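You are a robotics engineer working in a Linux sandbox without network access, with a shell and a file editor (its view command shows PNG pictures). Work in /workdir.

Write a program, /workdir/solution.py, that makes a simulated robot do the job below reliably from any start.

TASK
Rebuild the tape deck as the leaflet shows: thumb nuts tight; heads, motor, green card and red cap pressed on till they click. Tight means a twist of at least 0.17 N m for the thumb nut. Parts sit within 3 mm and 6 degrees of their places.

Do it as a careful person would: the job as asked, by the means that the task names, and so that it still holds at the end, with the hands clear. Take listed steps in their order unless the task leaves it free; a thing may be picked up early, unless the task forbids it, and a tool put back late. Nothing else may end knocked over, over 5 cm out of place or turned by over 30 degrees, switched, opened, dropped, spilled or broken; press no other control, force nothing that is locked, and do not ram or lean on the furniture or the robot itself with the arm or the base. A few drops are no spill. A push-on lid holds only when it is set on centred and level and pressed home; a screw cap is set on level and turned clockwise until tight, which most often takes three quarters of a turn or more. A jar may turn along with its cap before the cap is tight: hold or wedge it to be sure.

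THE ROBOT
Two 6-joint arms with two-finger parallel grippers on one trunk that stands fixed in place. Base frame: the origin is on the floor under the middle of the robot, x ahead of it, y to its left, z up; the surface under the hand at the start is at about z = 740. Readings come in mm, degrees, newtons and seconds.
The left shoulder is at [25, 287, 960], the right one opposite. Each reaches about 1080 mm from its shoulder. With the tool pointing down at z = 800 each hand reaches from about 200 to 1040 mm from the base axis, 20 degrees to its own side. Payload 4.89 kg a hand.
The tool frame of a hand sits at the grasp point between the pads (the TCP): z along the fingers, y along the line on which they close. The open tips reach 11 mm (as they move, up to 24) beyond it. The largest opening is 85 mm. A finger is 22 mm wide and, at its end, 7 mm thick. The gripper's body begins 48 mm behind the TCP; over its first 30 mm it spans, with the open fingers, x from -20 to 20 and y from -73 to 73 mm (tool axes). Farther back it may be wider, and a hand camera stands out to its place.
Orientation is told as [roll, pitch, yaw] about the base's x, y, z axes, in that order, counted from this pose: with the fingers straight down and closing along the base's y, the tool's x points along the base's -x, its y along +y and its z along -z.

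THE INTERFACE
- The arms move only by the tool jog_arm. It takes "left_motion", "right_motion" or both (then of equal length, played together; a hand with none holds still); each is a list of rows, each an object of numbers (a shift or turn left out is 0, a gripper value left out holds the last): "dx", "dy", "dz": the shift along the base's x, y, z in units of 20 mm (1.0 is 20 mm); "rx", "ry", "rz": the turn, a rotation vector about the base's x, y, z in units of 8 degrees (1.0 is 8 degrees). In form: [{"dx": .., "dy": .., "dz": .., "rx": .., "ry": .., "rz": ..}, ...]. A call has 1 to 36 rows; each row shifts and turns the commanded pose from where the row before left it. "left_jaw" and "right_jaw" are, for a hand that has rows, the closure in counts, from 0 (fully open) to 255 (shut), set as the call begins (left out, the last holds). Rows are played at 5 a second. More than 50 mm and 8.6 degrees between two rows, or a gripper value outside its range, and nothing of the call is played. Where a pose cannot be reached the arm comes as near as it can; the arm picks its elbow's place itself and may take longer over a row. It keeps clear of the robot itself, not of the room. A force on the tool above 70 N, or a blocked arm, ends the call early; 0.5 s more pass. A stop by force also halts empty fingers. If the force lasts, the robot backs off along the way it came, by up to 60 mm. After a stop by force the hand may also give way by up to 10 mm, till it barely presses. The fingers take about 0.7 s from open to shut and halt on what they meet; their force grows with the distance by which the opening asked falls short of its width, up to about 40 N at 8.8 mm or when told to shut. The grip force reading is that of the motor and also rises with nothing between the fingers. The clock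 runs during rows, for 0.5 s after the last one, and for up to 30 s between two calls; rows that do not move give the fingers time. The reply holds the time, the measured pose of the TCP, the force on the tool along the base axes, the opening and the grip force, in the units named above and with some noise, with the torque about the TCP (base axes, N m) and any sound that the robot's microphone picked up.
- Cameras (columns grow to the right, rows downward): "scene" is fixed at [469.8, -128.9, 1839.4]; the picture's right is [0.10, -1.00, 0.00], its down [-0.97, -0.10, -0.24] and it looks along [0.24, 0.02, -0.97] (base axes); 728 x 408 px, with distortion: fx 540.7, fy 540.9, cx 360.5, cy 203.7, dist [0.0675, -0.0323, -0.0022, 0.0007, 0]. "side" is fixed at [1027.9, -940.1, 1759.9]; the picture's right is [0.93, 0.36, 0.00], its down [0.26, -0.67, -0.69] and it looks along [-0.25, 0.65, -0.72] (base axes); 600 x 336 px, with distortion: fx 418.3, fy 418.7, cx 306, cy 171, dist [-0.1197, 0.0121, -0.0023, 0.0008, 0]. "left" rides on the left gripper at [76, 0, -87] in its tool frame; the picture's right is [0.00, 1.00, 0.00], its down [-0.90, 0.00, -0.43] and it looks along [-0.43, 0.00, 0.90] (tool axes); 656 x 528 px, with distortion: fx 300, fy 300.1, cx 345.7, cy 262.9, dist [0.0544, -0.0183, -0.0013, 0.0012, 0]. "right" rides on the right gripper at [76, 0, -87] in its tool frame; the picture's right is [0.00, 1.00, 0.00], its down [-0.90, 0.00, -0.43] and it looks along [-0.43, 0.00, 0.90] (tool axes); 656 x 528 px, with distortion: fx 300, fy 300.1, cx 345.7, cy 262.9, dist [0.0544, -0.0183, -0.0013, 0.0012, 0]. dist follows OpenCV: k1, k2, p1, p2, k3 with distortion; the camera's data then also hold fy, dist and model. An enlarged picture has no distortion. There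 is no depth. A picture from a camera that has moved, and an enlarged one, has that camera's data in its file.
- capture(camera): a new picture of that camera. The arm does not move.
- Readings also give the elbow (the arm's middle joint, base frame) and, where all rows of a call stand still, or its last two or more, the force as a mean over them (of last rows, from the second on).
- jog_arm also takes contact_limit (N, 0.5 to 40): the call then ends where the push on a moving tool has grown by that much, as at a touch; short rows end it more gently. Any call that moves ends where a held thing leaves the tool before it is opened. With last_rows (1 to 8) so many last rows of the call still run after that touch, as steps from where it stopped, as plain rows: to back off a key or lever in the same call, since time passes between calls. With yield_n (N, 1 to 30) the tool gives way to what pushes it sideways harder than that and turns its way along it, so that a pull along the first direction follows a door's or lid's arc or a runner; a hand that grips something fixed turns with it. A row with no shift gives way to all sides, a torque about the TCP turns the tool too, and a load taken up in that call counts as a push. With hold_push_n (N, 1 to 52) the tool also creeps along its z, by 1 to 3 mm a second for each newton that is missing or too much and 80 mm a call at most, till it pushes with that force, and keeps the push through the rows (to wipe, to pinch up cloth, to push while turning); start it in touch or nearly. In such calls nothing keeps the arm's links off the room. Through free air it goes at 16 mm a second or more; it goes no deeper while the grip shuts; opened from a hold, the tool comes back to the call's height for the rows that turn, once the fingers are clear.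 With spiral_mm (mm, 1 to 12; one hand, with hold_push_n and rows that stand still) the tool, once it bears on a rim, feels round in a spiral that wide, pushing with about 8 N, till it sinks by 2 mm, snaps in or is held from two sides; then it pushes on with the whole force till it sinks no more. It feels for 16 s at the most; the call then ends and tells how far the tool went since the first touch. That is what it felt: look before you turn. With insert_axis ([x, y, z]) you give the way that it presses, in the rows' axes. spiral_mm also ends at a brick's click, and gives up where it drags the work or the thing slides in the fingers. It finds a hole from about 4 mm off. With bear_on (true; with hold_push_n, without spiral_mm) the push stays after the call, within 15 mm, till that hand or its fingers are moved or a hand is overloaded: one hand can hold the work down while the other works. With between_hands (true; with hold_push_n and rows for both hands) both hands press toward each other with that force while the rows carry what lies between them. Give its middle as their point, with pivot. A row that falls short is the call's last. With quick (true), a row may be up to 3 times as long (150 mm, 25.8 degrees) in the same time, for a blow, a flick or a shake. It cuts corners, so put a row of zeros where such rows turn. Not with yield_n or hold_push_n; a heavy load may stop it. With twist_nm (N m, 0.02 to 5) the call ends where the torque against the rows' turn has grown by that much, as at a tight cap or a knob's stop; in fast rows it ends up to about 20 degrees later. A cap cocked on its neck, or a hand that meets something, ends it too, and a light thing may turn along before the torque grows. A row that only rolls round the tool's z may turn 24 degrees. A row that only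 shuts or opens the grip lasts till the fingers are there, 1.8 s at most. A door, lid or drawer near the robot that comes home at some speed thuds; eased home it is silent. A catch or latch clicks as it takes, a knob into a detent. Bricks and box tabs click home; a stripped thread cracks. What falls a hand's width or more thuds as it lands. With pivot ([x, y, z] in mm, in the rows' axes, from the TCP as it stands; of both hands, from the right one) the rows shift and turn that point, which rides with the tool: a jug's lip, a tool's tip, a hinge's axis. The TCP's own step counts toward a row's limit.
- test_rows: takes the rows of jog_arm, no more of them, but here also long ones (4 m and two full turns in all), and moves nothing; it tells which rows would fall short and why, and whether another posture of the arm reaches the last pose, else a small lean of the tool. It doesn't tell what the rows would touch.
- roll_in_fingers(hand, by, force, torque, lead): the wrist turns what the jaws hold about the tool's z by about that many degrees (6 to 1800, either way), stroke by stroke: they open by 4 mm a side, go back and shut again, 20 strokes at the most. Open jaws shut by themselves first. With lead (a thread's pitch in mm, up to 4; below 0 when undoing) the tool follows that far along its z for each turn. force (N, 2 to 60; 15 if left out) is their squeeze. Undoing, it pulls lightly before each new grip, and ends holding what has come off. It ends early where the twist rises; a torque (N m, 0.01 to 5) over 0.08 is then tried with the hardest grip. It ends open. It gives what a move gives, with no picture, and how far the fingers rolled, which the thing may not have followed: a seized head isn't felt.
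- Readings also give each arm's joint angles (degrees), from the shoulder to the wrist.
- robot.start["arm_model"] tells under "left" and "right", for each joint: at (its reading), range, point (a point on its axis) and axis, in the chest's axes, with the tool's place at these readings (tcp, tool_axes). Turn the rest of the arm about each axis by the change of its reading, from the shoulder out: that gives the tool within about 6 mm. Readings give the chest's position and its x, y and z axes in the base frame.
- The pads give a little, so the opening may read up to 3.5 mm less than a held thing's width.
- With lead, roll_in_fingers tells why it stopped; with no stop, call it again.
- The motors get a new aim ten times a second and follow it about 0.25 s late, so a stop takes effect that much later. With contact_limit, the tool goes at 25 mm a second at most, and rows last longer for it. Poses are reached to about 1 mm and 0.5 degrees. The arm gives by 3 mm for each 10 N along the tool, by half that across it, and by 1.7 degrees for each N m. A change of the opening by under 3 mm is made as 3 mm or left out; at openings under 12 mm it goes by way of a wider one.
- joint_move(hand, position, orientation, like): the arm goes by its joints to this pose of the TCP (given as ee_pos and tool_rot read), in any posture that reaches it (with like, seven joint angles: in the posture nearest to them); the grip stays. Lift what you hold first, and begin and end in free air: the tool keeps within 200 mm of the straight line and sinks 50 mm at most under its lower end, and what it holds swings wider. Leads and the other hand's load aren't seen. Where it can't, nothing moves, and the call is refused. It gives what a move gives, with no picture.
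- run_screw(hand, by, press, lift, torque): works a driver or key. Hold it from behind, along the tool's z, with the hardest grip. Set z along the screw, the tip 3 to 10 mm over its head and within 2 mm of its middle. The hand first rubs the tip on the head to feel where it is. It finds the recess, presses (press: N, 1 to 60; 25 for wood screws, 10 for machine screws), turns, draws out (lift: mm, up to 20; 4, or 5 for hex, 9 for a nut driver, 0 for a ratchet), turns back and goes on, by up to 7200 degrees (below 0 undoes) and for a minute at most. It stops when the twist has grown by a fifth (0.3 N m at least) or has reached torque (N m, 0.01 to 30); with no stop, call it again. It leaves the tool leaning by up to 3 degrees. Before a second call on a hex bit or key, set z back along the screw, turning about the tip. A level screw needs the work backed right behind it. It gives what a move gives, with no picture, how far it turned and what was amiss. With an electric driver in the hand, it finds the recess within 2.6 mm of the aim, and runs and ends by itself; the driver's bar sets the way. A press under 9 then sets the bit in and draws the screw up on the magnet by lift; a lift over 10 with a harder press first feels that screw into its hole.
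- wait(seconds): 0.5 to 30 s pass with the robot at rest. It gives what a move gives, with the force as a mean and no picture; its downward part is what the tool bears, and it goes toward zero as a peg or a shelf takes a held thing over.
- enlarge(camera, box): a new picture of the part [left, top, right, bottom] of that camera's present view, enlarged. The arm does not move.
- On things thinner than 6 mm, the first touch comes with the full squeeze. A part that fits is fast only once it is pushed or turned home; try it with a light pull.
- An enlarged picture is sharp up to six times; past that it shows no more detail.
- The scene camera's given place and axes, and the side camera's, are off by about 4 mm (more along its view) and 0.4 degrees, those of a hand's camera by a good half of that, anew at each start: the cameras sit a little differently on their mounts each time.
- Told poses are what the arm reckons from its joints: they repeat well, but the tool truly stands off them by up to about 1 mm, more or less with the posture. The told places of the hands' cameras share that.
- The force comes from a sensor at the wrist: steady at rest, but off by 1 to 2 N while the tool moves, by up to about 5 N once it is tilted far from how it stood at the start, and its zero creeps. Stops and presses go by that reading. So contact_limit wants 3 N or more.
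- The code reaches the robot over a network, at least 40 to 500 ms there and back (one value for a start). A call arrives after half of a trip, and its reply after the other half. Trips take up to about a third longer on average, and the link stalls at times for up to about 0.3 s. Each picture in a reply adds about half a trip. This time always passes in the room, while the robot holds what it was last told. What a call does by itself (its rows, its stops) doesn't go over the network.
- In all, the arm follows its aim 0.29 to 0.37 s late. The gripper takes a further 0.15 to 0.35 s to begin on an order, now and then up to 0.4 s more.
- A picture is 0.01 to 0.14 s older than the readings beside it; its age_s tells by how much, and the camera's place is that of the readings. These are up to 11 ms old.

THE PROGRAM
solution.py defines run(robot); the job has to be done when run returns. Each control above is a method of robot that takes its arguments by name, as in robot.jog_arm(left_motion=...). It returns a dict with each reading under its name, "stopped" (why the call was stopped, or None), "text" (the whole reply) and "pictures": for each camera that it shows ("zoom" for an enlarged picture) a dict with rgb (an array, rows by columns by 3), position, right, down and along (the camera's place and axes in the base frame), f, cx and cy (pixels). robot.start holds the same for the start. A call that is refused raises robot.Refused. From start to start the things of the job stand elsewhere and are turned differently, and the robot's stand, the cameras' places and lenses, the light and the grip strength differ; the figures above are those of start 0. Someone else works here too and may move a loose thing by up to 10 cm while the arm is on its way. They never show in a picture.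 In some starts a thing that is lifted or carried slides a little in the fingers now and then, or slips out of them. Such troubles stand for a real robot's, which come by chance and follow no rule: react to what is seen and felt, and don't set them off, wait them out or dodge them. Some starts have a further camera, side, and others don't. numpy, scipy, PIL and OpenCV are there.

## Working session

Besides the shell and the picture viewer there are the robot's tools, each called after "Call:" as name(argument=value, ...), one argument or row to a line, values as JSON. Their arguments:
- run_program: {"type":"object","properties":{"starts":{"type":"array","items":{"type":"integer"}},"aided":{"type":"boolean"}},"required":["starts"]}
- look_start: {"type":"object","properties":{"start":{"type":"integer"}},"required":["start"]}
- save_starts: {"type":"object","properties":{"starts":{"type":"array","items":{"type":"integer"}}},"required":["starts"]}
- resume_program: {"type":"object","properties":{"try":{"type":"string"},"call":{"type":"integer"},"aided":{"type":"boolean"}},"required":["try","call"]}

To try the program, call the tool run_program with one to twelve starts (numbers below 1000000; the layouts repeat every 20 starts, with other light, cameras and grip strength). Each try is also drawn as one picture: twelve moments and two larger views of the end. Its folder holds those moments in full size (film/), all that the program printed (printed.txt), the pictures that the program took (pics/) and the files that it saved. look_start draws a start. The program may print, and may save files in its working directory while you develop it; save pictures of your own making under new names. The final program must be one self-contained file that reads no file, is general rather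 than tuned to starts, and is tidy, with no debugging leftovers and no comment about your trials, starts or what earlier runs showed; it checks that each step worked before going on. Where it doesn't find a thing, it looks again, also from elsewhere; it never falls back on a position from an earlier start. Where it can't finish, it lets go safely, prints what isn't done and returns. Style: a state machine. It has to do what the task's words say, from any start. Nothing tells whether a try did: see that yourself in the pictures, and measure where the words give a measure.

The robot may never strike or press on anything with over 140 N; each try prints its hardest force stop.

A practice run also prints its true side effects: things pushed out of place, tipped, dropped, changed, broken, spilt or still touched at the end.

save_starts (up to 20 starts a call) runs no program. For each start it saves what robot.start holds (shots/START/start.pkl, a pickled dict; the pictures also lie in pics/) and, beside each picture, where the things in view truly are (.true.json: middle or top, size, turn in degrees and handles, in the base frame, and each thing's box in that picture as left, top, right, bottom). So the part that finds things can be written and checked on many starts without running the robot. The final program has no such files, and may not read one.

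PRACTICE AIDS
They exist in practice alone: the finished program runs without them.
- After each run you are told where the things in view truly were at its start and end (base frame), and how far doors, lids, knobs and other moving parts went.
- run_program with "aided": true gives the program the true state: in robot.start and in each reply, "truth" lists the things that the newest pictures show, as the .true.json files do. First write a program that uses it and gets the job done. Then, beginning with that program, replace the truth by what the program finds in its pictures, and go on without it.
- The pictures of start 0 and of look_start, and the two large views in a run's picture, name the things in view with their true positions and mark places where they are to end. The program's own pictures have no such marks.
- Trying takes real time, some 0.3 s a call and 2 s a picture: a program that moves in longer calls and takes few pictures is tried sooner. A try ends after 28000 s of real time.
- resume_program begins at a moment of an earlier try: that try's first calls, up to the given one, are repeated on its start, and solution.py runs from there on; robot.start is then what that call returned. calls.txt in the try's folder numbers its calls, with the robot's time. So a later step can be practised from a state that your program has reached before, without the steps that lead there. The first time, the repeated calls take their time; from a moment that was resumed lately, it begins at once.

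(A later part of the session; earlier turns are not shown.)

```bash
cd /workdir && sed -n 322,455p runs/038_start118/log.txt | cut -c1-230; ls runs/038_start118/dbg | sed -n '1,400p' | tr '\n' ' ' | cut -c1-6000
```

```text
  #119 [('green car', 0.85)]
== pick [green card] call 390 t=862 real=950
  plan left 2.5 w8 (750,175,780 y-91 l-0) (700,-16,806 y-90 l-0) mounts
   gripped open 7.9 grip 32 F [-0.3, 0.0, -0.4] M [0.02, -0.05, 0.02] stop=None []
  #120 held [ 0.22 -0.01 40.6 ] change [-0.05  0.18  0.   -0.   -0.    0.13] support 0.87
   lifted open 7.9 grip 31 F [-0.1, -0.6, -1.1] M [0.09, -0.01, -0.01] stop=None []
== aim [green card] call 396 t=873 real=958
   SOUND 398 ['heard: thud']
  TROUBLE DROP at deck [-98.  50. 113.] open 0.0 grip 26 F [-0.2, -0.3, -1.0] M [0.06, -0.02, 0.0] stop=None []
== recover [green card] call 399 t=878 real=961
== search [green card] call 401 t=880 real=963
  #121 [('motor_', 0.78), ('black ree', 0.82), ('white ree', 0.74), ('bridge ba', 0.92), ('green car_', 0.72)]
== choose [green card] call 403 t=884 real=966
== inspect [green card] call 403 t=884 real=966
  #122 hunt [691.  82. 745.] [-0.93 -0.37 -0.07] 0.67 | [691.  82. 747.] [-0.83 -0.34 -0.44] 0.46 | [688.  81. 745.] [-0.76 -0.53 -0.37] 0.35
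== pick [green card] call 409 t=899 real=1016
  plan left 6.6 w29 (691,79,768 y-69 l-15) (777,123,768 y-1 l-15) aside
   gripped open 32.0 grip 31 F [-0.4, -0.4, 0.4] M [0.05, -0.06, 0.05] stop=None []
  TROUBLE the fingers missed the green card open 32.0 grip 31 F [-0.4, -0.4, 0.4] M [0.05, -0.06, 0.05] stop=None []
== recover [green card] call 413 t=938 real=1041
== search [green card] call 415 t=943 real=1043
  #125 [('bridge ba', 0.92), ('green car_', 0.77), ('black ree', 0.8)]
== choose [green card] call 417 t=946 real=1046
== inspect [green card] call 417 t=946 real=1046
  #126 hunt [693.  82. 745.] [-0.93 -0.37 -0.09] 0.69 | [693.  82. 747.] [-0.84 -0.34 -0.43] 0.48 | [690.  82. 747.] [-0.78 -0.5  -0.38] 0.39
== pick [green card] call 423 t=961 real=1085
  plan left 6.9 w29 (692,79,768 y-70 l-14) (777,123,768 y-1 l-15) aside
   gripped open 32.0 grip 32 F [-0.7, -0.1, 0.1] M [0.0, -0.09, 0.04] stop=None []
  TROUBLE the fingers missed the green card open 32.0 grip 32 F [-0.7, -0.1, 0.1] M [0.0, -0.09, 0.04] stop=None []
== recover [green card] call 427 t=998 real=1103
== search [green card] call 429 t=1002 real=1106
  #129 [('bridge ba', 0.92), ('green car_', 0.78), ('black ree', 0.81)]
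== choose [green card] call 431 t=1005 real=1109
== inspect [green card] call 431 t=1005 real=1109
  #130 hunt [694.  83. 745.] [-0.93 -0.36 -0.08] 0.69 | [694.  83. 747.] [-0.84 -0.33 -0.44] 0.47 | [690.  84. 752.] [-0.48 -0.3  -0.83] 0.37
== pick [green card] call 437 t=1020 real=1150
  plan left 6.8 w29 (694,80,768 y-70 l-15) (777,123,768 y-1 l-15) aside
   gripped open 32.0 grip 32 F [-0.1, -0.3, 0.3] M [0.03, -0.05, 0.05] stop=None []
  TROUBLE the fingers missed the green card open 32.0 grip 32 F [-0.1, -0.3, 0.3] M [0.03, -0.05, 0.05] stop=None []
== recover [green card] call 441 t=1058 real=1169
== search [green card] call 443 t=1062 real=1171
  #133 [('bridge ba', 0.92), ('black ree', 0.78), ('green car_', 0.8)]
== choose [green card] call 445 t=1065 real=1174
== inspect [green card] call 445 t=1065 real=1174
  #134 hunt [696.  84. 745.] [-0.93 -0.35 -0.08] 0.68 | [696.  83. 747.] [-0.84 -0.33 -0.43] 0.48 | [693.  83. 745.] [-0.75 -0.53 -0.39] 0.36
== pick [green card] call 451 t=1080 real=1239
  plan left 6.7 w29 (696,81,768 y-70 l-15) (777,123,768 y-1 l-15) aside
   gripped open 32.0 grip 32 F [-0.3, 0.0, 0.5] M [0.01, -0.09, 0.05] stop=None []
  TROUBLE the fingers missed the green card open 32.0 grip 32 F [-0.3, 0.0, 0.5] M [0.01, -0.09, 0.05] stop=None []
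== recover [green card] call 455 t=1120 real=1260
== search [green card] call 457 t=1123 real=1262
  #137 [('bridge ba', 0.92), ('black ree', 0.79), ('green car_', 0.8)]
== choose [green card] call 459 t=1127 real=1265
== inspect [green card] call 459 t=1127 real=1265
  #138 hunt [698.  84. 745.] [-0.93 -0.35 -0.05] 0.68 | [698.  84. 747.] [-0.84 -0.33 -0.43] 0.49 | [693.  85. 753.] [-0.49 -0.27 -0.83] 0.43
== pick [green card] call 465 t=1142 real=1333
  plan left 6.3 w29 (698,82,767 y-70 l-15) (777,123,768 y-1 l-15) aside
   gripped open 31.7 grip 32 F [-0.3, -0.7, 3.2] M [0.05, 0.02, 0.04] stop=None []
  TROUBLE the fingers missed the green card open 31.7 grip 32 F [-0.3, -0.7, 3.2] M [0.05, 0.02, 0.04] stop=None []
== recover [green card] call 469 t=1182 real=1355
== search [green card] call 471 t=1186 real=1358
  #141 [('bridge ba', 0.92), ('black ree', 0.8), ('green car_', 0.82)]
== choose [green card] call 473 t=1189 real=1362
== inspect [green card] call 473 t=1189 real=1362
  #142 hunt [698.  84. 745.] [-0.94 -0.34 -0.06] 0.69 | [698.  84. 747.] [-0.84 -0.32 -0.44] 0.48 | [694.  84. 746.] [-0.75 -0.51 -0.41] 0.37
== pick [green card] call 479 t=1204 real=1486
  plan right 7.9 w40 (700,85,768 y20 l7) (775,98,768 y-90 l5) aside
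   gripped open 40.0 grip 32 F [-1.4, -0.3, 0.4] M [0.03, -0.15, -0.01] stop=None []
  #145 held [-14.63   0.35  21.46] change [-0.74 -0.07 -0.08  0.02  0.   -0.15] support 0.74
   lifted open 40.0 grip 32 F [-1.2, -0.8, -0.5] M [0.11, -0.12, -0.02] stop=None []
== set_aside [green card] call 486 t=1255 real=1517
  #146 held [-14.64   0.34  21.46] change [-0.01 -0.02 -0.    0.    0.   -0.01] support 0.67
   put open 40.0 grip 32 F [-0.6, -0.5, 0.4] M [0.05, -0.11, -0.02] stop=stopped in row 6 (right hand): the force on the tool changed by as much as was asked; the commanded pose now lies on the row's line, as far along as the tool
== choose [green card] call 492 t=1268 real=1530
== inspect [green card] call 492 t=1268 real=1530
  #147 hunt [774.  99. 745.] [-0.01  1.   -0.04] 0.61 | [771. 106. 752.] [ 0.25  0.55 -0.8 ] 0.28
== pick [green card] call 498 t=1282 real=1594
  plan left 6.6 w40 (774,111,764 y92 l47) (756,125,766 y-0 l-45) aside
   gripped open 38.2 grip 31 F [0.7, 0.8, 0.3] M [-0.2, 0.04, -0.02] stop=None []
  #150 held [ 5.16 -0.05 32.26] change [ 0.39  0.2   0.43 -0.1  -0.    0.09] support 0.81
   lifted open 38.2 grip 32 F [0.9, 1.0, -0.8] M [-0.25, 0.05, -0.03] stop=None []
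== set_aside [green card] call 505 t=1322 real=1620
  #151 held [ 5.16 -0.07 32.26] change [-0.   -0.02  0.    0.   -0.    0.  ] support 0.78
   put open 38.2 grip 31 F [0.6, 2.6, 0.6] M [-0.29, 0.06, -0.24] stop=stopped in row 7 (left hand): the force on the tool changed by as much as was asked; the commanded pose now lies on the row's line, as far along as the tool go
  TROUBLE the green card does not come to lie well open 46.1 grip 0 F [0.2, 2.2, -0.5] M [-0.25, -0.01, -0.21] stop=None []
== recover [green card] call 511 t=1335 real=1635
== survey [green card] call 512 t=1336 real=1636
   [('motor_', [797.0, -198.0], 0.77), ('small gea', [764.0, 295.0], 0.81), ('black ree', [665.0, 120.0], 0.84), ('white ree', [642.0, -340.0], 0.75), ('thumb nut', [617.0, 366.0], 0.9), ('thumb nut', [578.0, -371.0], 0.89), ('bri
== choose [green card] call 543 t=1373 real=1678
== inspect [green card] call 543 t=1373 real=1678
  #152 hunt [775. 125. 754.] [-0.01  0.    1.  ] 0.57 | [782. 123. 750.] [ 0.58 -0.01 -0.82] 0.37 | [774. 123. 760.] [ 0.4  -0.26 -0.88] 0.34
== pick [green card] call 549 t=1390 real=1710
  plan left 4.2 w8 (775,125,780 y-91 l0) (699,-16,806 y-90 l0) mounts
   gripped open 7.9 grip 32 F [0.0, 0.0, -0.1] M [0.0, -0.01, 0.0] stop=None []
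  #155 held [ 0.8  -0.11 40.7 ] change [ 0.07  0.5   0.    0.01  0.   -0.16] support 0.88
   lifted open 7.9 grip 32 F [-0.1, 0.0, -0.4] M [0.02, -0.02, 0.0] stop=None []
== aim [green card] call 556 t=1426 real=1734
   SOUND 557 ['heard: thud']
  TROUBLE the left arm was stopped in row 7 (left hand): the held thing left the tool; the commanded pose is now the measured one open 0.0 grip 26 F [-0.1, 0.1, -0.3] M [-0.03, -0.01, 0.0] stop=stopped in row 7 (left hand): the he
== recover [green card] call 557 t=1428 real=1736
== search [green card] call 559 t=1430 real=1738
  #156 [('motor_', 0.77), ('black ree', 0.84), ('white ree', 0.75), ('bridge ba', 0.91), ('green car_', 0.8)]
== choose [green card] call 561 t=1434 real=1741
== inspect [green card] call 561 t=1434 real=1741
  #157 hunt [762.  40. 745.] [ 0.99  0.13 -0.07] 0.69 | [762.  40. 748.] [ 0.85  0.03 -0.53] 0.41 | [763.  41. 748.] [ 0.98  0.2  -0.08] 0.40
== pick [green card] call 567 t=1449 real=1796
  plan right 1.9 w40 (763,40,764 y8 l4) (774,101,764 y150 l5) aside
   gripped open 40.0 grip 32 F [-1.1, -0.8, -0.1] M [0.12, -0.15, -0.03] stop=None []
  #160 held [12.81  0.36 18.42] change [-1.3   0.6  -0.09 -0.    0.   -0.01] support 0.77
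   lifted open 40.0 grip 32 F [-1.1, -1.1, -0.6] M [0.14, -0.13, -0.03] stop=None []
== set_aside [green card] call 574 t=1499 real=1826
  #161 held [12.82  0.34 18.42] change [ 0.01 -0.02  0.   -0.   -0.    0.  ] support 0.77
   put open 40.0 grip 32 F [-1.1, -0.8, 0.5] M [0.1, -0.14, 0.0] stop=stopped in row 6 (right hand): the force on the tool changed by as much as was asked; the commanded pose now lies on the row's line, as far along as the tool go
  TROUBLE the green card does not come to lie well open 47.9 grip 0 F [-0.7, -0.3, 0.2] M [0.03, -0.1, -0.03] stop=None []
== recover [green card] call 580 t=1512 real=1841
== search [green card] call 581 t=1513 real=1842
  #162 [('black ree', 0.84), ('green car_', 0.73)]
== choose [green card] call 584 t=1526 real=1851
== inspect [green card] call 584 t=1526 real=1851
  #163 hunt [775. 100. 745.] [-0.86  0.5  -0.08] 0.70 | [766. 106. 745.] [ 0.87 -0.5  -0.07] 0.35
== pick [green card] call 590 t=1540 real=1904
  plan left 6.5 w40 (764,107,763 y-30 l-50) (785,142,766 y60 l45) aside
   gripped open 38.2 grip 32 F [0.0, 2.6, 0.1] M [-0.3, 0.01, -0.2] stop=None []
  #166 held [ 0.45  0.07 27.5 ] change [ 4.17 -0.08 -4.91 -0.    0.01 -0.  ] support 0.75
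   lifted open 38.2 grip 32 F [0.3, 2.5, -0.4] M [-0.3, -0.02, -0.2] stop=None []
== set_aside [green card] call 596 t=1581 real=1930
  #167 held [-2.26  0.01 29.49] change [-2.7  -0.06  2.   -0.   -2.12  0.  ] support 0.96
   put open 38.2 grip 32 F [1.2, 0.7, 1.3] M [-0.15, 0.15, -0.04] stop=stopped in row 6 (left hand): the force on the tool changed by as much as was asked; the commanded pose now lies on the row's line, as far along as the tool go
  TROUBLE the green card does not come to lie well open 46.1 grip 0 F [1.1, 0.6, -0.7] M [-0.19, 0.12, -0.03] stop=None []
== go_on [green card] call 602 t=1594 real=1944
GAVE UP green card
== choose [motor] call 603 t=1596 real=1945
== approach [motor] call 603 t=1596 real=1945
  #168 [('motor_', 0.86)]
001_cal.jpg 002_cal.jpg 003_cal.jpg 004_cal.jpg 005_cal.jpg 006_cal.jpg 007_cal.jpg 008_cal.jpg 009_cal.jpg 010_cal.jpg 011_scene.jpg 012_held_dull_drum_half.jpg 013_held_dull_drum_half.jpg 014_deck.jpg 015_held_dull_drum_half.jpg 016_deck.jpg 017_pre.jpg 018_deck.jpg 019_rise_dull_drum_half.jpg 020_scene.jpg 021_held_shiny_drum_half.jpg 022_held_shiny_drum_half.jpg 023_deck.jpg 024_held_shiny_drum_half.jpg 025_deck.jpg 026_pre.jpg 027_deck.jpg 028_rise_shiny_drum_half.jpg 029_scene.jpg 030_held_thumb_nut.jpg 031_held_thumb_nut.jpg 032_deck.jpg 033_held_thumb_nut.jpg 034_deck.jpg 035_pre.jpg 036_deck.jpg 037_rise_thumb_nut.jpg 038_scene.jpg 039_held_pinch_roller.jpg 040_held_pinch_roller.jpg 041_deck.jpg 042_held_pinch_roller.jpg 043_deck.jpg 044_pre.jpg 045_deck.jpg 046_rise_pinch_roller.jpg 047_scene.jpg 048_scene.jpg 049_scene.jpg 050_held_guide_roller.jpg 051_held_guide_roller.jpg 052_deck.jpg 053_held_guide_roller.jpg 054_deck.jpg 055_pre.jpg 056_deck.jpg 057_rise_guide_roller.jpg 058_scene.jpg 059_held_guide_roller.jpg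 060_held_guide_roller.jpg 061_deck.jpg 062_held_guide_roller.jpg 063_deck.jpg 064_pre.jpg 065_deck.jpg 066_rise_guide_roller.jpg 067_scene.jpg 068_held_audio_head.jpg 069_held_audio_head.jpg 070_scene.jpg 071_held_audio_head.jpg 072_scene.jpg 073_hunt.jpg 074_hunt.jpg 075_hunt.jpg 076_hunt.jpg 077_hunt.jpg 078_hunt.jpg 079_held_audio_head.jpg 080_held_audio_head.jpg 081_hunt.jpg 082_hunt.jpg 083_hunt.jpg 084_held_audio_head.jpg 085_held_audio_head.jpg 086_deck.jpg 087_held_audio_head.jpg 088_deck.jpg 089_pre.jpg 090_deck.jpg 091_rise_audio_head.jpg 092_scene.jpg 093_held_erase_head.jpg 094_held_erase_head.jpg 095_scene.jpg 096_held_erase_head.jpg 097_held_erase_head.jpg 098_deck.jpg 099_held_erase_head.jpg 100_deck.jpg 101_pre.jpg 102_deck.jpg 103_rise_erase_head.jpg 104_scene.jpg 105_held_red_cap.jpg 106_held_red_cap.jpg 107_deck.jpg 108_held_red_cap.jpg 109_deck.jpg 110_pre.jpg 111_deck.jpg 112_rise_red_cap.jpg 113_scene.jpg 114_held_green_card.jpg 115_held_green_card.jpg 116_scene.jpg 117_held_green_card.jpg 118_held_green_card.jpg 119_scene.jpg 120_held_green_card.jpg 121_scene.jpg 122_hunt.jpg 123_hunt.jpg 124_hunt.jpg 125_scene.jpg 126_hunt.jpg 127_hunt.jpg 128_hunt.jpg 129_scene.jpg 130_hunt.jpg 131_hunt.jpg 132_hunt.jpg 133_scene.jpg 134_hunt.jpg 135_hunt.jpg 136_hunt.jpg 137_scene.jpg 138_hunt.jpg 139_hunt.jpg 140_hunt.jpg 141_scene.jpg 142_hunt.jpg 143_hunt.jpg 144_hunt.jpg 145_held_green_card.jpg 146_held_green_card.jpg 147_hunt.jpg 148_hunt.jpg 149_hunt.jpg 150_held_green_card.jpg 151_held_green_card.jpg 152_hunt.jpg 153_hunt.jpg 154_hunt.jpg 155_held_green_card.jpg 156_scene.jpg 157_hunt.jpg 158_hunt.jpg 159_hunt.jpg 160_held_green_card.jpg 161_held_green_card.jpg 162_scene.jpg 163_hunt.jpg 164_hunt.jpg 165_hunt.jpg 166_held_green_card.jpg 167_held_green_card.jpg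 168_scene.jpg 169_held_motor.jpg 170_held_motor.jpg 171_scene.jpg 172_held_motor.jpg 173_held_motor.jpg 174_deck.jpg 175_held_motor.jpg 176_deck.jpg 177_pre.jpg 178_deck.jpg 179_rise_motor.jpg 180_scene.jpg 181_held_black_reel_table.jpg 182_held_black_reel_table.jpg 183_deck.jpg 184_held_black_reel_table.jpg 185_deck.jpg 186_pre.jpg 187_deck.jpg 188_rise_black_reel_table.jpg 189_scene.jpg 190_held_idler_gear.jpg 191_held_idler_gear.jpg 192_deck.jpg 193_held_idler_gear.jpg 194_deck.jpg 195_pre.jpg 196_deck.jpg 197_rise_idler_gear.jpg 198_scene.jpg 199_held_white_reel_table.jpg 200_held_white_reel_table.jpg 201_deck.jpg 202_held_white_reel_table.jpg 203_deck.jpg 204_pre.jpg 205_deck.jpg 206_rise_white_reel_table.jpg 207_scene.jpg 208_held_small_gear.jpg 209_held_small_gear.jpg 210_deck.jpg 211_held_small_gear.jpg 212_deck.jpg 213_pre.jpg 214_deck.jpg 215_rise_small_gear.jpg 216_scene.jpg 217_held_large_cam_gear.jpg 218_held_large_cam_gear.jpg 219_deck.jpg 220_held_large_cam_gear.jpg 221_deck.jpg 222_pre.jpg 223_deck.jpg 224_rise_large_cam_gear.jpg 225_scene.jpg 226_held_bridge_bar.jpg 227_scene.jpg 228_hunt.jpg 229_hunt.jpg 230_hunt.jpg 231_held_bridge_bar.jpg 232_scene.jpg 233_hunt.jpg 234_hunt.jpg 235_hunt.jpg 236_hunt.jpg 237_hunt.jpg 238_hunt.jpg 239_scene.jpg 240_hunt.jpg 241_hunt.jpg 242_hunt.jpg 243_hunt.jpg 244_hunt.jpg 245_hunt.jpg 246_scene.jpg 247_hunt.jpg 248_hunt.jpg 249_hunt.jpg 250_scene.jpg 251_hunt.jpg 252_hunt.jpg 253_hunt.jpg 254_hunt.jpg 255_hunt.jpg 256_hunt.jpg 257_scene.jpg 258_hunt.jpg 259_hunt.jpg 260_hunt.jpg 261_scene.jpg 262_hunt.jpg 263_hunt.jpg 264_hunt.jpg 265_scene.jpg 266_hunt.jpg 267_hunt.jpg 268_hunt.jpg 269_hunt.jpg 270_hunt.jpg 271_hunt.jpg 272_scene.jpg 273_hunt.jpg 274_hunt.jpg 275_hunt.jpg 
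```

```bash
cd /workdir && sed -n 618,645p runs/038_start118/log.txt | cut -c1-200; sed -n 556,590p runs/038_start116/log.txt | cut -c1-200; ls runs/038_start116/dbg | tail -42 | tr '\n' ' '; cat devrun.py | head -150
```

```text
== aim [bridge bar] call 762 t=1874 real=2287
  TROUBLE DROP at deck [-12.  11.  97.] open 0.0 grip 23 F [-0.4, 0.1, -0.1] M [-0.02, -0.06, 0.0] stop=None []
== recover [bridge bar] call 765 t=1881 real=2295
== search [bridge bar] call 767 t=1884 real=2297
  #232 [('thumb nut', 0.89)]
  #233 hunt [604. -62. 779.] [ 0.26 -0.96 -0.04] 0.84 | [597. -64. 780.] [ 0.26 -0.96 -0.05] 0.78 | [593. -65. 780.] [ 0.26 -0.96 -0.04] 0.76
== choose [bridge bar] call 775 t=1902 real=2410
== inspect [bridge bar] call 775 t=1902 real=2410
  #236 hunt [603. -62. 780.] [ 0.26 -0.96 -0.04] 0.87 | [594. -64. 781.] [ 0.3  -0.95 -0.04] 0.46 | [602. -61. 776.] [ 0.24 -0.97 -0.02] 0.45
  TROUBLE no hand can take the bridge bar where it lies open 85.0 grip 0 F [-0.2, -0.6, -0.5] M [0.05, -0.02, 0.01] stop=None ['1.71 times; it has an f, cx and cy of its own']
== recover [bridge bar] call 781 t=1950 real=2453
== survey [bridge bar] call 781 t=1950 real=2453
   [('thumb nut', [616.0, 366.0], 0.9), ('thumb nut', [578.0, -372.0], 0.89), ('green car', [774.0, 126.0], 0.69), ('unknown t', [528.0, -92.0], 0.0)]
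== choose [bridge bar] call 812 t=1995 real=2499
== search [bridge bar] call 812 t=1995 real=2499
  #239 [('unknown t', 0.0)]
  #240 hunt [576. -70. 780.] [ 0.27 -0.96 -0.04] 0.52 | [533. -82. 780.] [ 0.27 -0.96 -0.04] 0.52 | [568. -73. 780.] [ 0.27 -0.96 -0.04] 0.51
== choose [bridge bar] call 820 t=2016 real=2541
== inspect [bridge bar] call 820 t=2016 real=2541
  #243 hunt [604. -63. 779.] [ 0.27 -0.96 -0.04] 0.85 | [570. -72. 780.] [ 0.27 -0.96 -0.04] 0.61 | [599. -65. 777.] [ 0.33 -0.94 -0.05] 0.40
  TROUBLE no hand can take the bridge bar where it lies open 85.0 grip 0 F [-0.7, 0.2, -0.7] M [-0.02, -0.09, 0.02] stop=None ['1.73 times; it has an f, cx and cy of its own']
== recover [bridge bar] call 826 t=2046 real=2578
== search [bridge bar] call 826 t=2046 real=2578
  #246 [('green car', 0.86)]
== choose [bridge bar] call 829 t=2064 real=2589
== inspect [bridge bar] call 829 t=2064 real=2589
  #247 hunt [604. -62. 780.] [ 0.26 -0.96 -0.04] 0.86 | [603. -61. 776.] [ 0.24 -0.97  0.01] 0.44 | [609. -61. 774.] [ 0.04 -0.09  1.  ] 0.39
  TROUBLE no hand can take the bridge bar where it lies open 85.0 grip 0 F [-0.6, -0.2, -1.2] M [-0.01, -0.04, 0.01] stop=None ['1.71 times; it has an f, cx and cy of its own']
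   lifted open 17.9 grip 44 F [0.5, -1.6, -2.6] M [0.22, 0.14, 0.01] stop=None []
== aim [bridge bar] call 619 t=1419 real=1717
  TROUBLE DROP at deck [-70.  54.  97.] open 0.0 grip 34 F [0.5, -1.4, -1.4] M [0.19, 0.1, 0.02] stop=None []
== recover [bridge bar] call 622 t=1424 real=1723
== search [bridge bar] call 624 t=1427 real=1725
  #214 [('unknown t', 0.0)]
  #215 hunt [695.  37. 762.] [-0.07  0.25  0.96] 0.46 | [669.  15. 773.] [0.15 0.08 0.99] 0.43 | [686.  30. 772.] [0.11 0.07 0.99] 0.39
== choose [bridge bar] call 632 t=1445 real=1816
== inspect [bridge bar] call 632 t=1445 real=1816
  #218 hunt [688.  32. 771.] [-0.2   0.45  0.87] 0.70 | [695.  39. 764.] [0.11 0.11 0.99] 0.45 | [699.  42. 764.] [0.11 0.12 0.99] 0.42
  TROUBLE no hand can take the bridge bar where it lies open 84.8 grip 0 F [-0.2, -1.2, -0.8] M [0.16, -0.01, 0.03] stop=None ['1.77 times; it has an f, cx and cy of its own']
== recover [bridge bar] call 638 t=1493 real=1860
== survey [bridge bar] call 638 t=1493 real=1860
   [('thumb nut', [537.0, -278.0], 0.86), ('thumb nut', [479.0, -275.0], 0.93), ('unknown t', [743.0, 75.0], 0.0)]
== choose [bridge bar] call 670 t=1548 real=1910
== search [bridge bar] call 670 t=1548 real=1910
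  #221 [('unknown t', 0.0)]
  #222 hunt [729.  66. 757.] [-0.22  0.36  0.91] 0.36 | [724.  61. 758.] [-0.23  0.36  0.9 ] 0.35 | [701.  39. 761.] [-0.2   0.36  0.91] 0.33
== choose [bridge bar] call 678 t=1570 real=1957
== inspect [bridge bar] call 678 t=1570 real=1957
  #225 hunt [699.  44. 763.] [0.13 0.11 0.99] 0.44 | [706.  47. 763.] [-0.02  0.25  0.97] 0.37 | [699.  47. 759.] [ 0.17 -0.01  0.99] 0.32
== pick [bridge bar] call 684 t=1606 real=2008
  plan left 5.9 w18 (724,66,780 y-138 l-25) (645,225,767 y-0 l-15) aside
   gripped open 20.0 grip 44 F [1.6, -0.4, 0.2] M [0.06, 0.19, -0.1] stop=None []
  TROUBLE the fingers missed the bridge bar open 20.0 grip 44 F [1.6, -0.4, 0.2] M [0.06, 0.19, -0.1] stop=None []
== recover [bridge bar] call 689 t=1636 real=2027
== search [bridge bar] call 691 t=1640 real=2032
  #228 [('unknown t', 0.0)]
  #229 hunt [666.  13. 776.] [ 0.36 -0.16  0.92] 0.52 | [667.  14. 773.] [-0.01  0.26  0.96] 0.43 | [631. -19. 781.] [-0.02  0.26  0.96] 0.43
== choose [bridge bar] call 699 t=1661 real=2124
== inspect [bridge bar] call 699 t=1661 real=2124
  #232 hunt [679.  25. 772.] [ 0.31 -0.09  0.95] 0.50 | [664.  11. 774.] [0.14 0.1  0.99] 0.39 | [677.  27. 777.] [0.15 0.09 0.98] 0.39
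  TROUBLE no hand can take the bridge bar where it lies open 84.5 grip 0 F [0.8, -0.2, 0.5] M [0.01, 0.07, -0.04] stop=None ['1.72 times; it has an f, cx and cy of its own']
== recover [bridge bar] call 705 t=1708 real=2176
== search [bridge bar] call 705 t=1708 real=2176
215_hunt.jpg 216_hunt.jpg 217_hunt.jpg 218_hunt.jpg 219_hunt.jpg 220_hunt.jpg 221_scene.jpg 222_hunt.jpg 223_hunt.jpg 224_hunt.jpg 225_hunt.jpg 226_hunt.jpg 227_hunt.jpg 228_scene.jpg 229_hunt.jpg 230_hunt.jpg 231_hunt.jpg 232_hunt.jpg 233_hunt.jpg 234_hunt.jpg 235_scene.jpg 236_hunt.jpg 237_hunt.jpg 238_hunt.jpg 239_hunt.jpg 240_hunt.jpg 241_hunt.jpg 242_scene.jpg 243_hunt.jpg 244_hunt.jpg 245_hunt.jpg 246_scene.jpg 247_hunt.jpg 248_hunt.jpg 249_hunt.jpg 250_scene.jpg 251_hunt.jpg 252_hunt.jpg 253_hunt.jpg 254_hunt.jpg 255_hunt.jpg 256_hunt.jpg """dev hooks: tracing, checkpoints"""
import sys,os,pickle,time,traceback
sys.path.insert(0,'/workdir')
import numpy as np,cv2
import sol,dbg
from sol import *
np.set_printoptions(precision=2,suppress=True,linewidth=200)
N=[0];calls=[0];JOB=[None]
def save(name,im):
    N[0]+=1;os.makedirs('dbg',exist_ok=True);cv2.imwrite('dbg/%03d_%s.jpg'%(N[0],name.replace(' ','_')),im,[1,88]);return N[0]
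def keep(view,**k):
    os.makedirs('views',exist_ok=True)
    pickle.dump(dict(pic=dict(rgb=view.rgb.astype(np.uint8),f=view.focal,cx=view.centre[0],cy=view.centre[1]),tool=view.tool,mount=inverse(view.tool)@view.camera,opening=view.opening,hue=view.hue,**k),open('views/%03d.pkl'%N[0],'wb'))
def diff(a,b): return np.r_[b[:3,3]-a[:3,3],rotation_between(a,b)]
def P(*a): print(*a,file=LOG,flush=True)
def T(p): return '(%.0f,%.0f,%.0f y%.0f l%.0f)'%(*p[:3,3],heading(-p[:3,0]),np.degrees(np.arcsin(np.clip(p[2,0],-1,1))))
def read(job):
    a=job.arm;r=job.link.readings
    extra=[l for l in r['text'].split('\n') if not l.startswith(('left_','right_','time_s','chest','heard','left joints','right joints','stopped'))]
    return 'open %.1f grip %.0f F %s M %s stop=%s %s'%(a.opening,a.reading('grip_force'),a.reading('wrist_force'),a.reading('moment'),r['stopped'],extra)
def state_of(job):
    sc=job.scene
    if sc is None: return None
    kn=lambda t:(t.kind.name,t.pose,t.kind.shape.outline.max(0),t.likeness)
    return dict(table=np.packbits(sc.table),deck=sc.deck,leaflet=sc.leaflet,mounted=[STEPS.index(s) for s in sc.mounted],loose=[kn(t) for t in sc.loose],mounts=[a.mount for a in job.arms],todo=[STEPS.index(s) for s in job.todo],lens=job.arms[0].lens,hues=[a.hue for a in job.arms])
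def restore(job,S):
    sc=Scene.__new__(Scene);job.scene=sc;K={k.name:k for k in KINDS}
    sc.table=np.unpackbits(S['table']).reshape(GRID_SIZE)>0;sc.deck=S['deck'];sc.leaflet=S['leaflet'];sc.mounted=[STEPS[i] for i in S['mounted']]
    sc.loose=[Thing(K.get(n) or Kind('unknown thing',Shape(boxes=[block(r[0],r[1],0,25)])),p,*l) for n,p,r,*l in S['loose'] if n!='unknown'];job.todo=[STEPS[i] for i in S['todo']]
    for a,m in zip(job.arms,S['mounts']): a.mount=m;a.calibrated=True
    for a,h in zip(job.arms,S.get('hues',())): a.hue=h
def trace(what,job,*a):
    if what=='rise':
        v=job;step,poses,sup,best,oth=a;n=save('rise '+step.kind.name,dbg.overlay(v,[(step.kind.shape,poses[best])],oth));keep(v,what='rise',step=STEPS.index(step),state=state_of(JOB[0]))
        P('  #%d rise'%n,' '.join('%s%.1f:%.2f'%('*'*(i==best),p[2,3]-764-step.place[2],s) for i,(p,s) in enumerate(zip(poses,sup)) if i<4 or i==best));return
    if what=='hunt':
        vs=job;kind,spot,reach,oth,things=a;things=sorted(things,key=lambda t:-t.likeness);ns=[]
        for v in vs: ns.append(save('hunt',dbg.overlay(v,[(kind.shape,t.pose) for t in things[:1]],oth)));keep(v,what='wide',kind=kind.name,spot=spot,reach=reach,state=state_of(JOB[0]),truth=JOB[0].link.readings.get('truth'))
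        seen=[]
        for t in things:
            if all(np.linalg.norm(t.middle-q.middle)>3 or t.pose[:3,2]@q.pose[:3,2]<.95 for q in seen): seen.append(t)
        P('  #%d hunt'%ns[0],' | '.join('%s %s %.2f'%(t.middle.round(),t.pose[:3,2],t.likeness) for t in seen[:3]));return
    if what=='trouble': P('  TROUBLE',a[0],read(job) if job.plan else '');return
    if what=='state':
        nm=a[0].__name__
        P('== %s [%s] call %d t=%.0f real=%.0f'%(nm,job.step.kind.name if job.todo else '',calls[0],job.link.readings['time_s'],time.time()-T0))
        if nm=='choose' and job.held is None: os.makedirs('ck',exist_ok=True);pickle.dump(state_of(job),open('ck/%d.pkl'%calls[0],'wb'))
    elif what=='scene':
        vs=a[0]
        if len(vs)==1:
            n=save('scene',dbg.overlay(vs[0],placements(job.scene.loose)));keep(vs[0],state=state_of(job),what='scene')
            P('  #%d'%n,[(t.kind.name[:9]+('' if t.upright else '_'),round(t.likeness,2)) for t in job.scene.loose if vs[0].inside(vs[0].project(t.middle)[0])])
        else: P('  ',[(t.kind.name[:9]+('' if t.upright else '_'),t.middle[:2].round().tolist(),round(t.likeness,2)) for t in job.scene.loose])
    elif what=='calibrated':
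        arm,vs=a;nom=np.eye(4);q=np.radians(25.47);nom[:3,:3]=np.array([[0,1,0],[-np.cos(q),0,-np.sin(q)],[-np.sin(q),0,np.cos(q)]]).T;nom[:3,3]=[76,0,-87]
        P('  mount',arm.name,diff(nom,arm.mount),'deck',job.scene.deck[:3,3],round(heading(job.scene.deck[:,0]),2),'support',np.array([support([v],DECK,job.scene.deck) for v in vs]))
        for v in vs: P('     resid',diff(job.scene.deck,fit([v],DECK,job.scene.deck,(3,3,3,1e-4,1e-4,1))));save('cal',dbg.overlay(v,[(DECK,job.scene.deck)]));keep(v,deck=job.scene.deck,what='cal',arm=arm.name)
    elif what=='fit':
        v,items=a[:2];n=save('fit '+job.step.kind.name,dbg.overlay(v,items));keep(v,what='fit',kind=job.step.kind.name,poses=[p for s,p in items],state=state_of(job))
        P('  #%d fit'%n,items[0][1][:3,3],'support',[round(support([v],s,p),2) for s,p in items],*a[2:])
    elif what=='plan':
        p=job.plan;P('  plan',p.arm.name,'%.1f w%.0f'%(p.cost,p.width),T(p.pick),T(p.put),'mounts' if p.mounts else 'aside')
    elif what=='read': P('  ',a[0],read(job))
    elif what=='held':
        v,before=a[:2];sh=job.step.kind.shape;n=save('held '+job.step.kind.name,dbg.overlay(v,[(sh,v.tool@job.held)]));keep(v,what='held',kind=job.step.kind.name,before=before,held=job.held,state=state_of(job))
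        P('  #%d held'%n,job.held[:3,3],'change',diff(before,job.held),'support %.2f'%support([v],sh,v.tool@job.held),*a[2:])
    elif what=='deck':
        v,before=a[:2];oth=[(job.step.kind.shape,v.tool@job.held),*job.scene.fixtures()[1:-1]] if job.held is not None else job.scene.fixtures()[1:-1]+[(job.step.kind.shape,job.scene.deck@shift(*job.step.place))]
        n=save('deck',dbg.overlay(v,[(DECK,job.scene.deck)],oth));pl=shift(*job.step.place)
        P('  #%d deck change'%n,diff(before@pl,job.scene.deck@pl),'support %.2f'%support([v],DECK,job.scene.deck,oth))
    elif what=='prerelease':
        if job.held is None: return
        v=job.arm.look_at(around(apply(job.scene.deck,job.step.place),90));d0=job.scene.deck
        oth=job.scene.on_deck(d0)+[(job.step.kind.shape,v.tool@job.held)];d=fit([v],DECK,d0,(5,5,.05,1e-4,1e-4,1),others=oth)
        n=save('pre',dbg.overlay(v,[(DECK,d),oth[-1]],oth[:-1]));keep(v,what='pre',kind=job.step.kind.name,held=job.held,state=state_of(job))
        P('  #%d pre'%n,(inverse(d@shift(*job.step.place))@v.tool@job.held)[:3,3],'support %.2f'%support([v],DECK,d,oth))
    elif what=='seat': P('  ',a[1],'off',diff(a[0],job.arm.pose),read(job))
    else: P('  ',what,*a)
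sol.trace=trace
_call=Link.call
def call(self,control,**k):
    calls[0]+=1;r=_call(self,control,**k)
    snd=[l for l in r['text'].split('\n') if l.startswith('heard')]
    if snd: P('   SOUND',calls[0],snd)
    return r
Link.call=call
_vi=View.__init__
def vi(self,picture,tool,mount,opening,hue): _vi(self,picture,tool,mount,opening,hue);self.opening=opening
View.__init__=vi
def main(robot,resume=None,body=None,skip=(),after=None):
    global LOG,T0
    LOG=open('log.txt','w');T0=time.time();P('wall',time.strftime('%H:%M:%S'))
    try:
        if resume:
            S=pickle.load(open('/workdir/runs/%s/ck/%d.pkl'%resume,'rb'));calls[0]=resume[1]
            robot.start.setdefault('pictures',{})
            for h in HANDS: robot.start['pictures'][h]=S['lens']
            job=Job(robot)
            for a in job.arms: a.hue=table_hue(cv2.imread('/workdir/runs/%s/pics/000_%s.png'%(resume[0],a.name))[...,::-1])
            restore(job,S);sv=job.survey
            def first(): job.survey=sv;return job.choose
            job.survey=first
        else: job=Job(robot)
        JOB[0]=job;job.todo=[s for s in job.todo if STEPS.index(s) not in skip]
        body(job) if body else job.run()
        if after: after(job)
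        import resource;P('END real=%.0f wall=%s mem=%d'%(time.time()-T0,time.strftime('%H:%M:%S'),resource.getrusage(0).ru_maxrss/1000))
    except Exception:
        P(traceback.format_exc());print(traceback.format_exc()[-600:])
```

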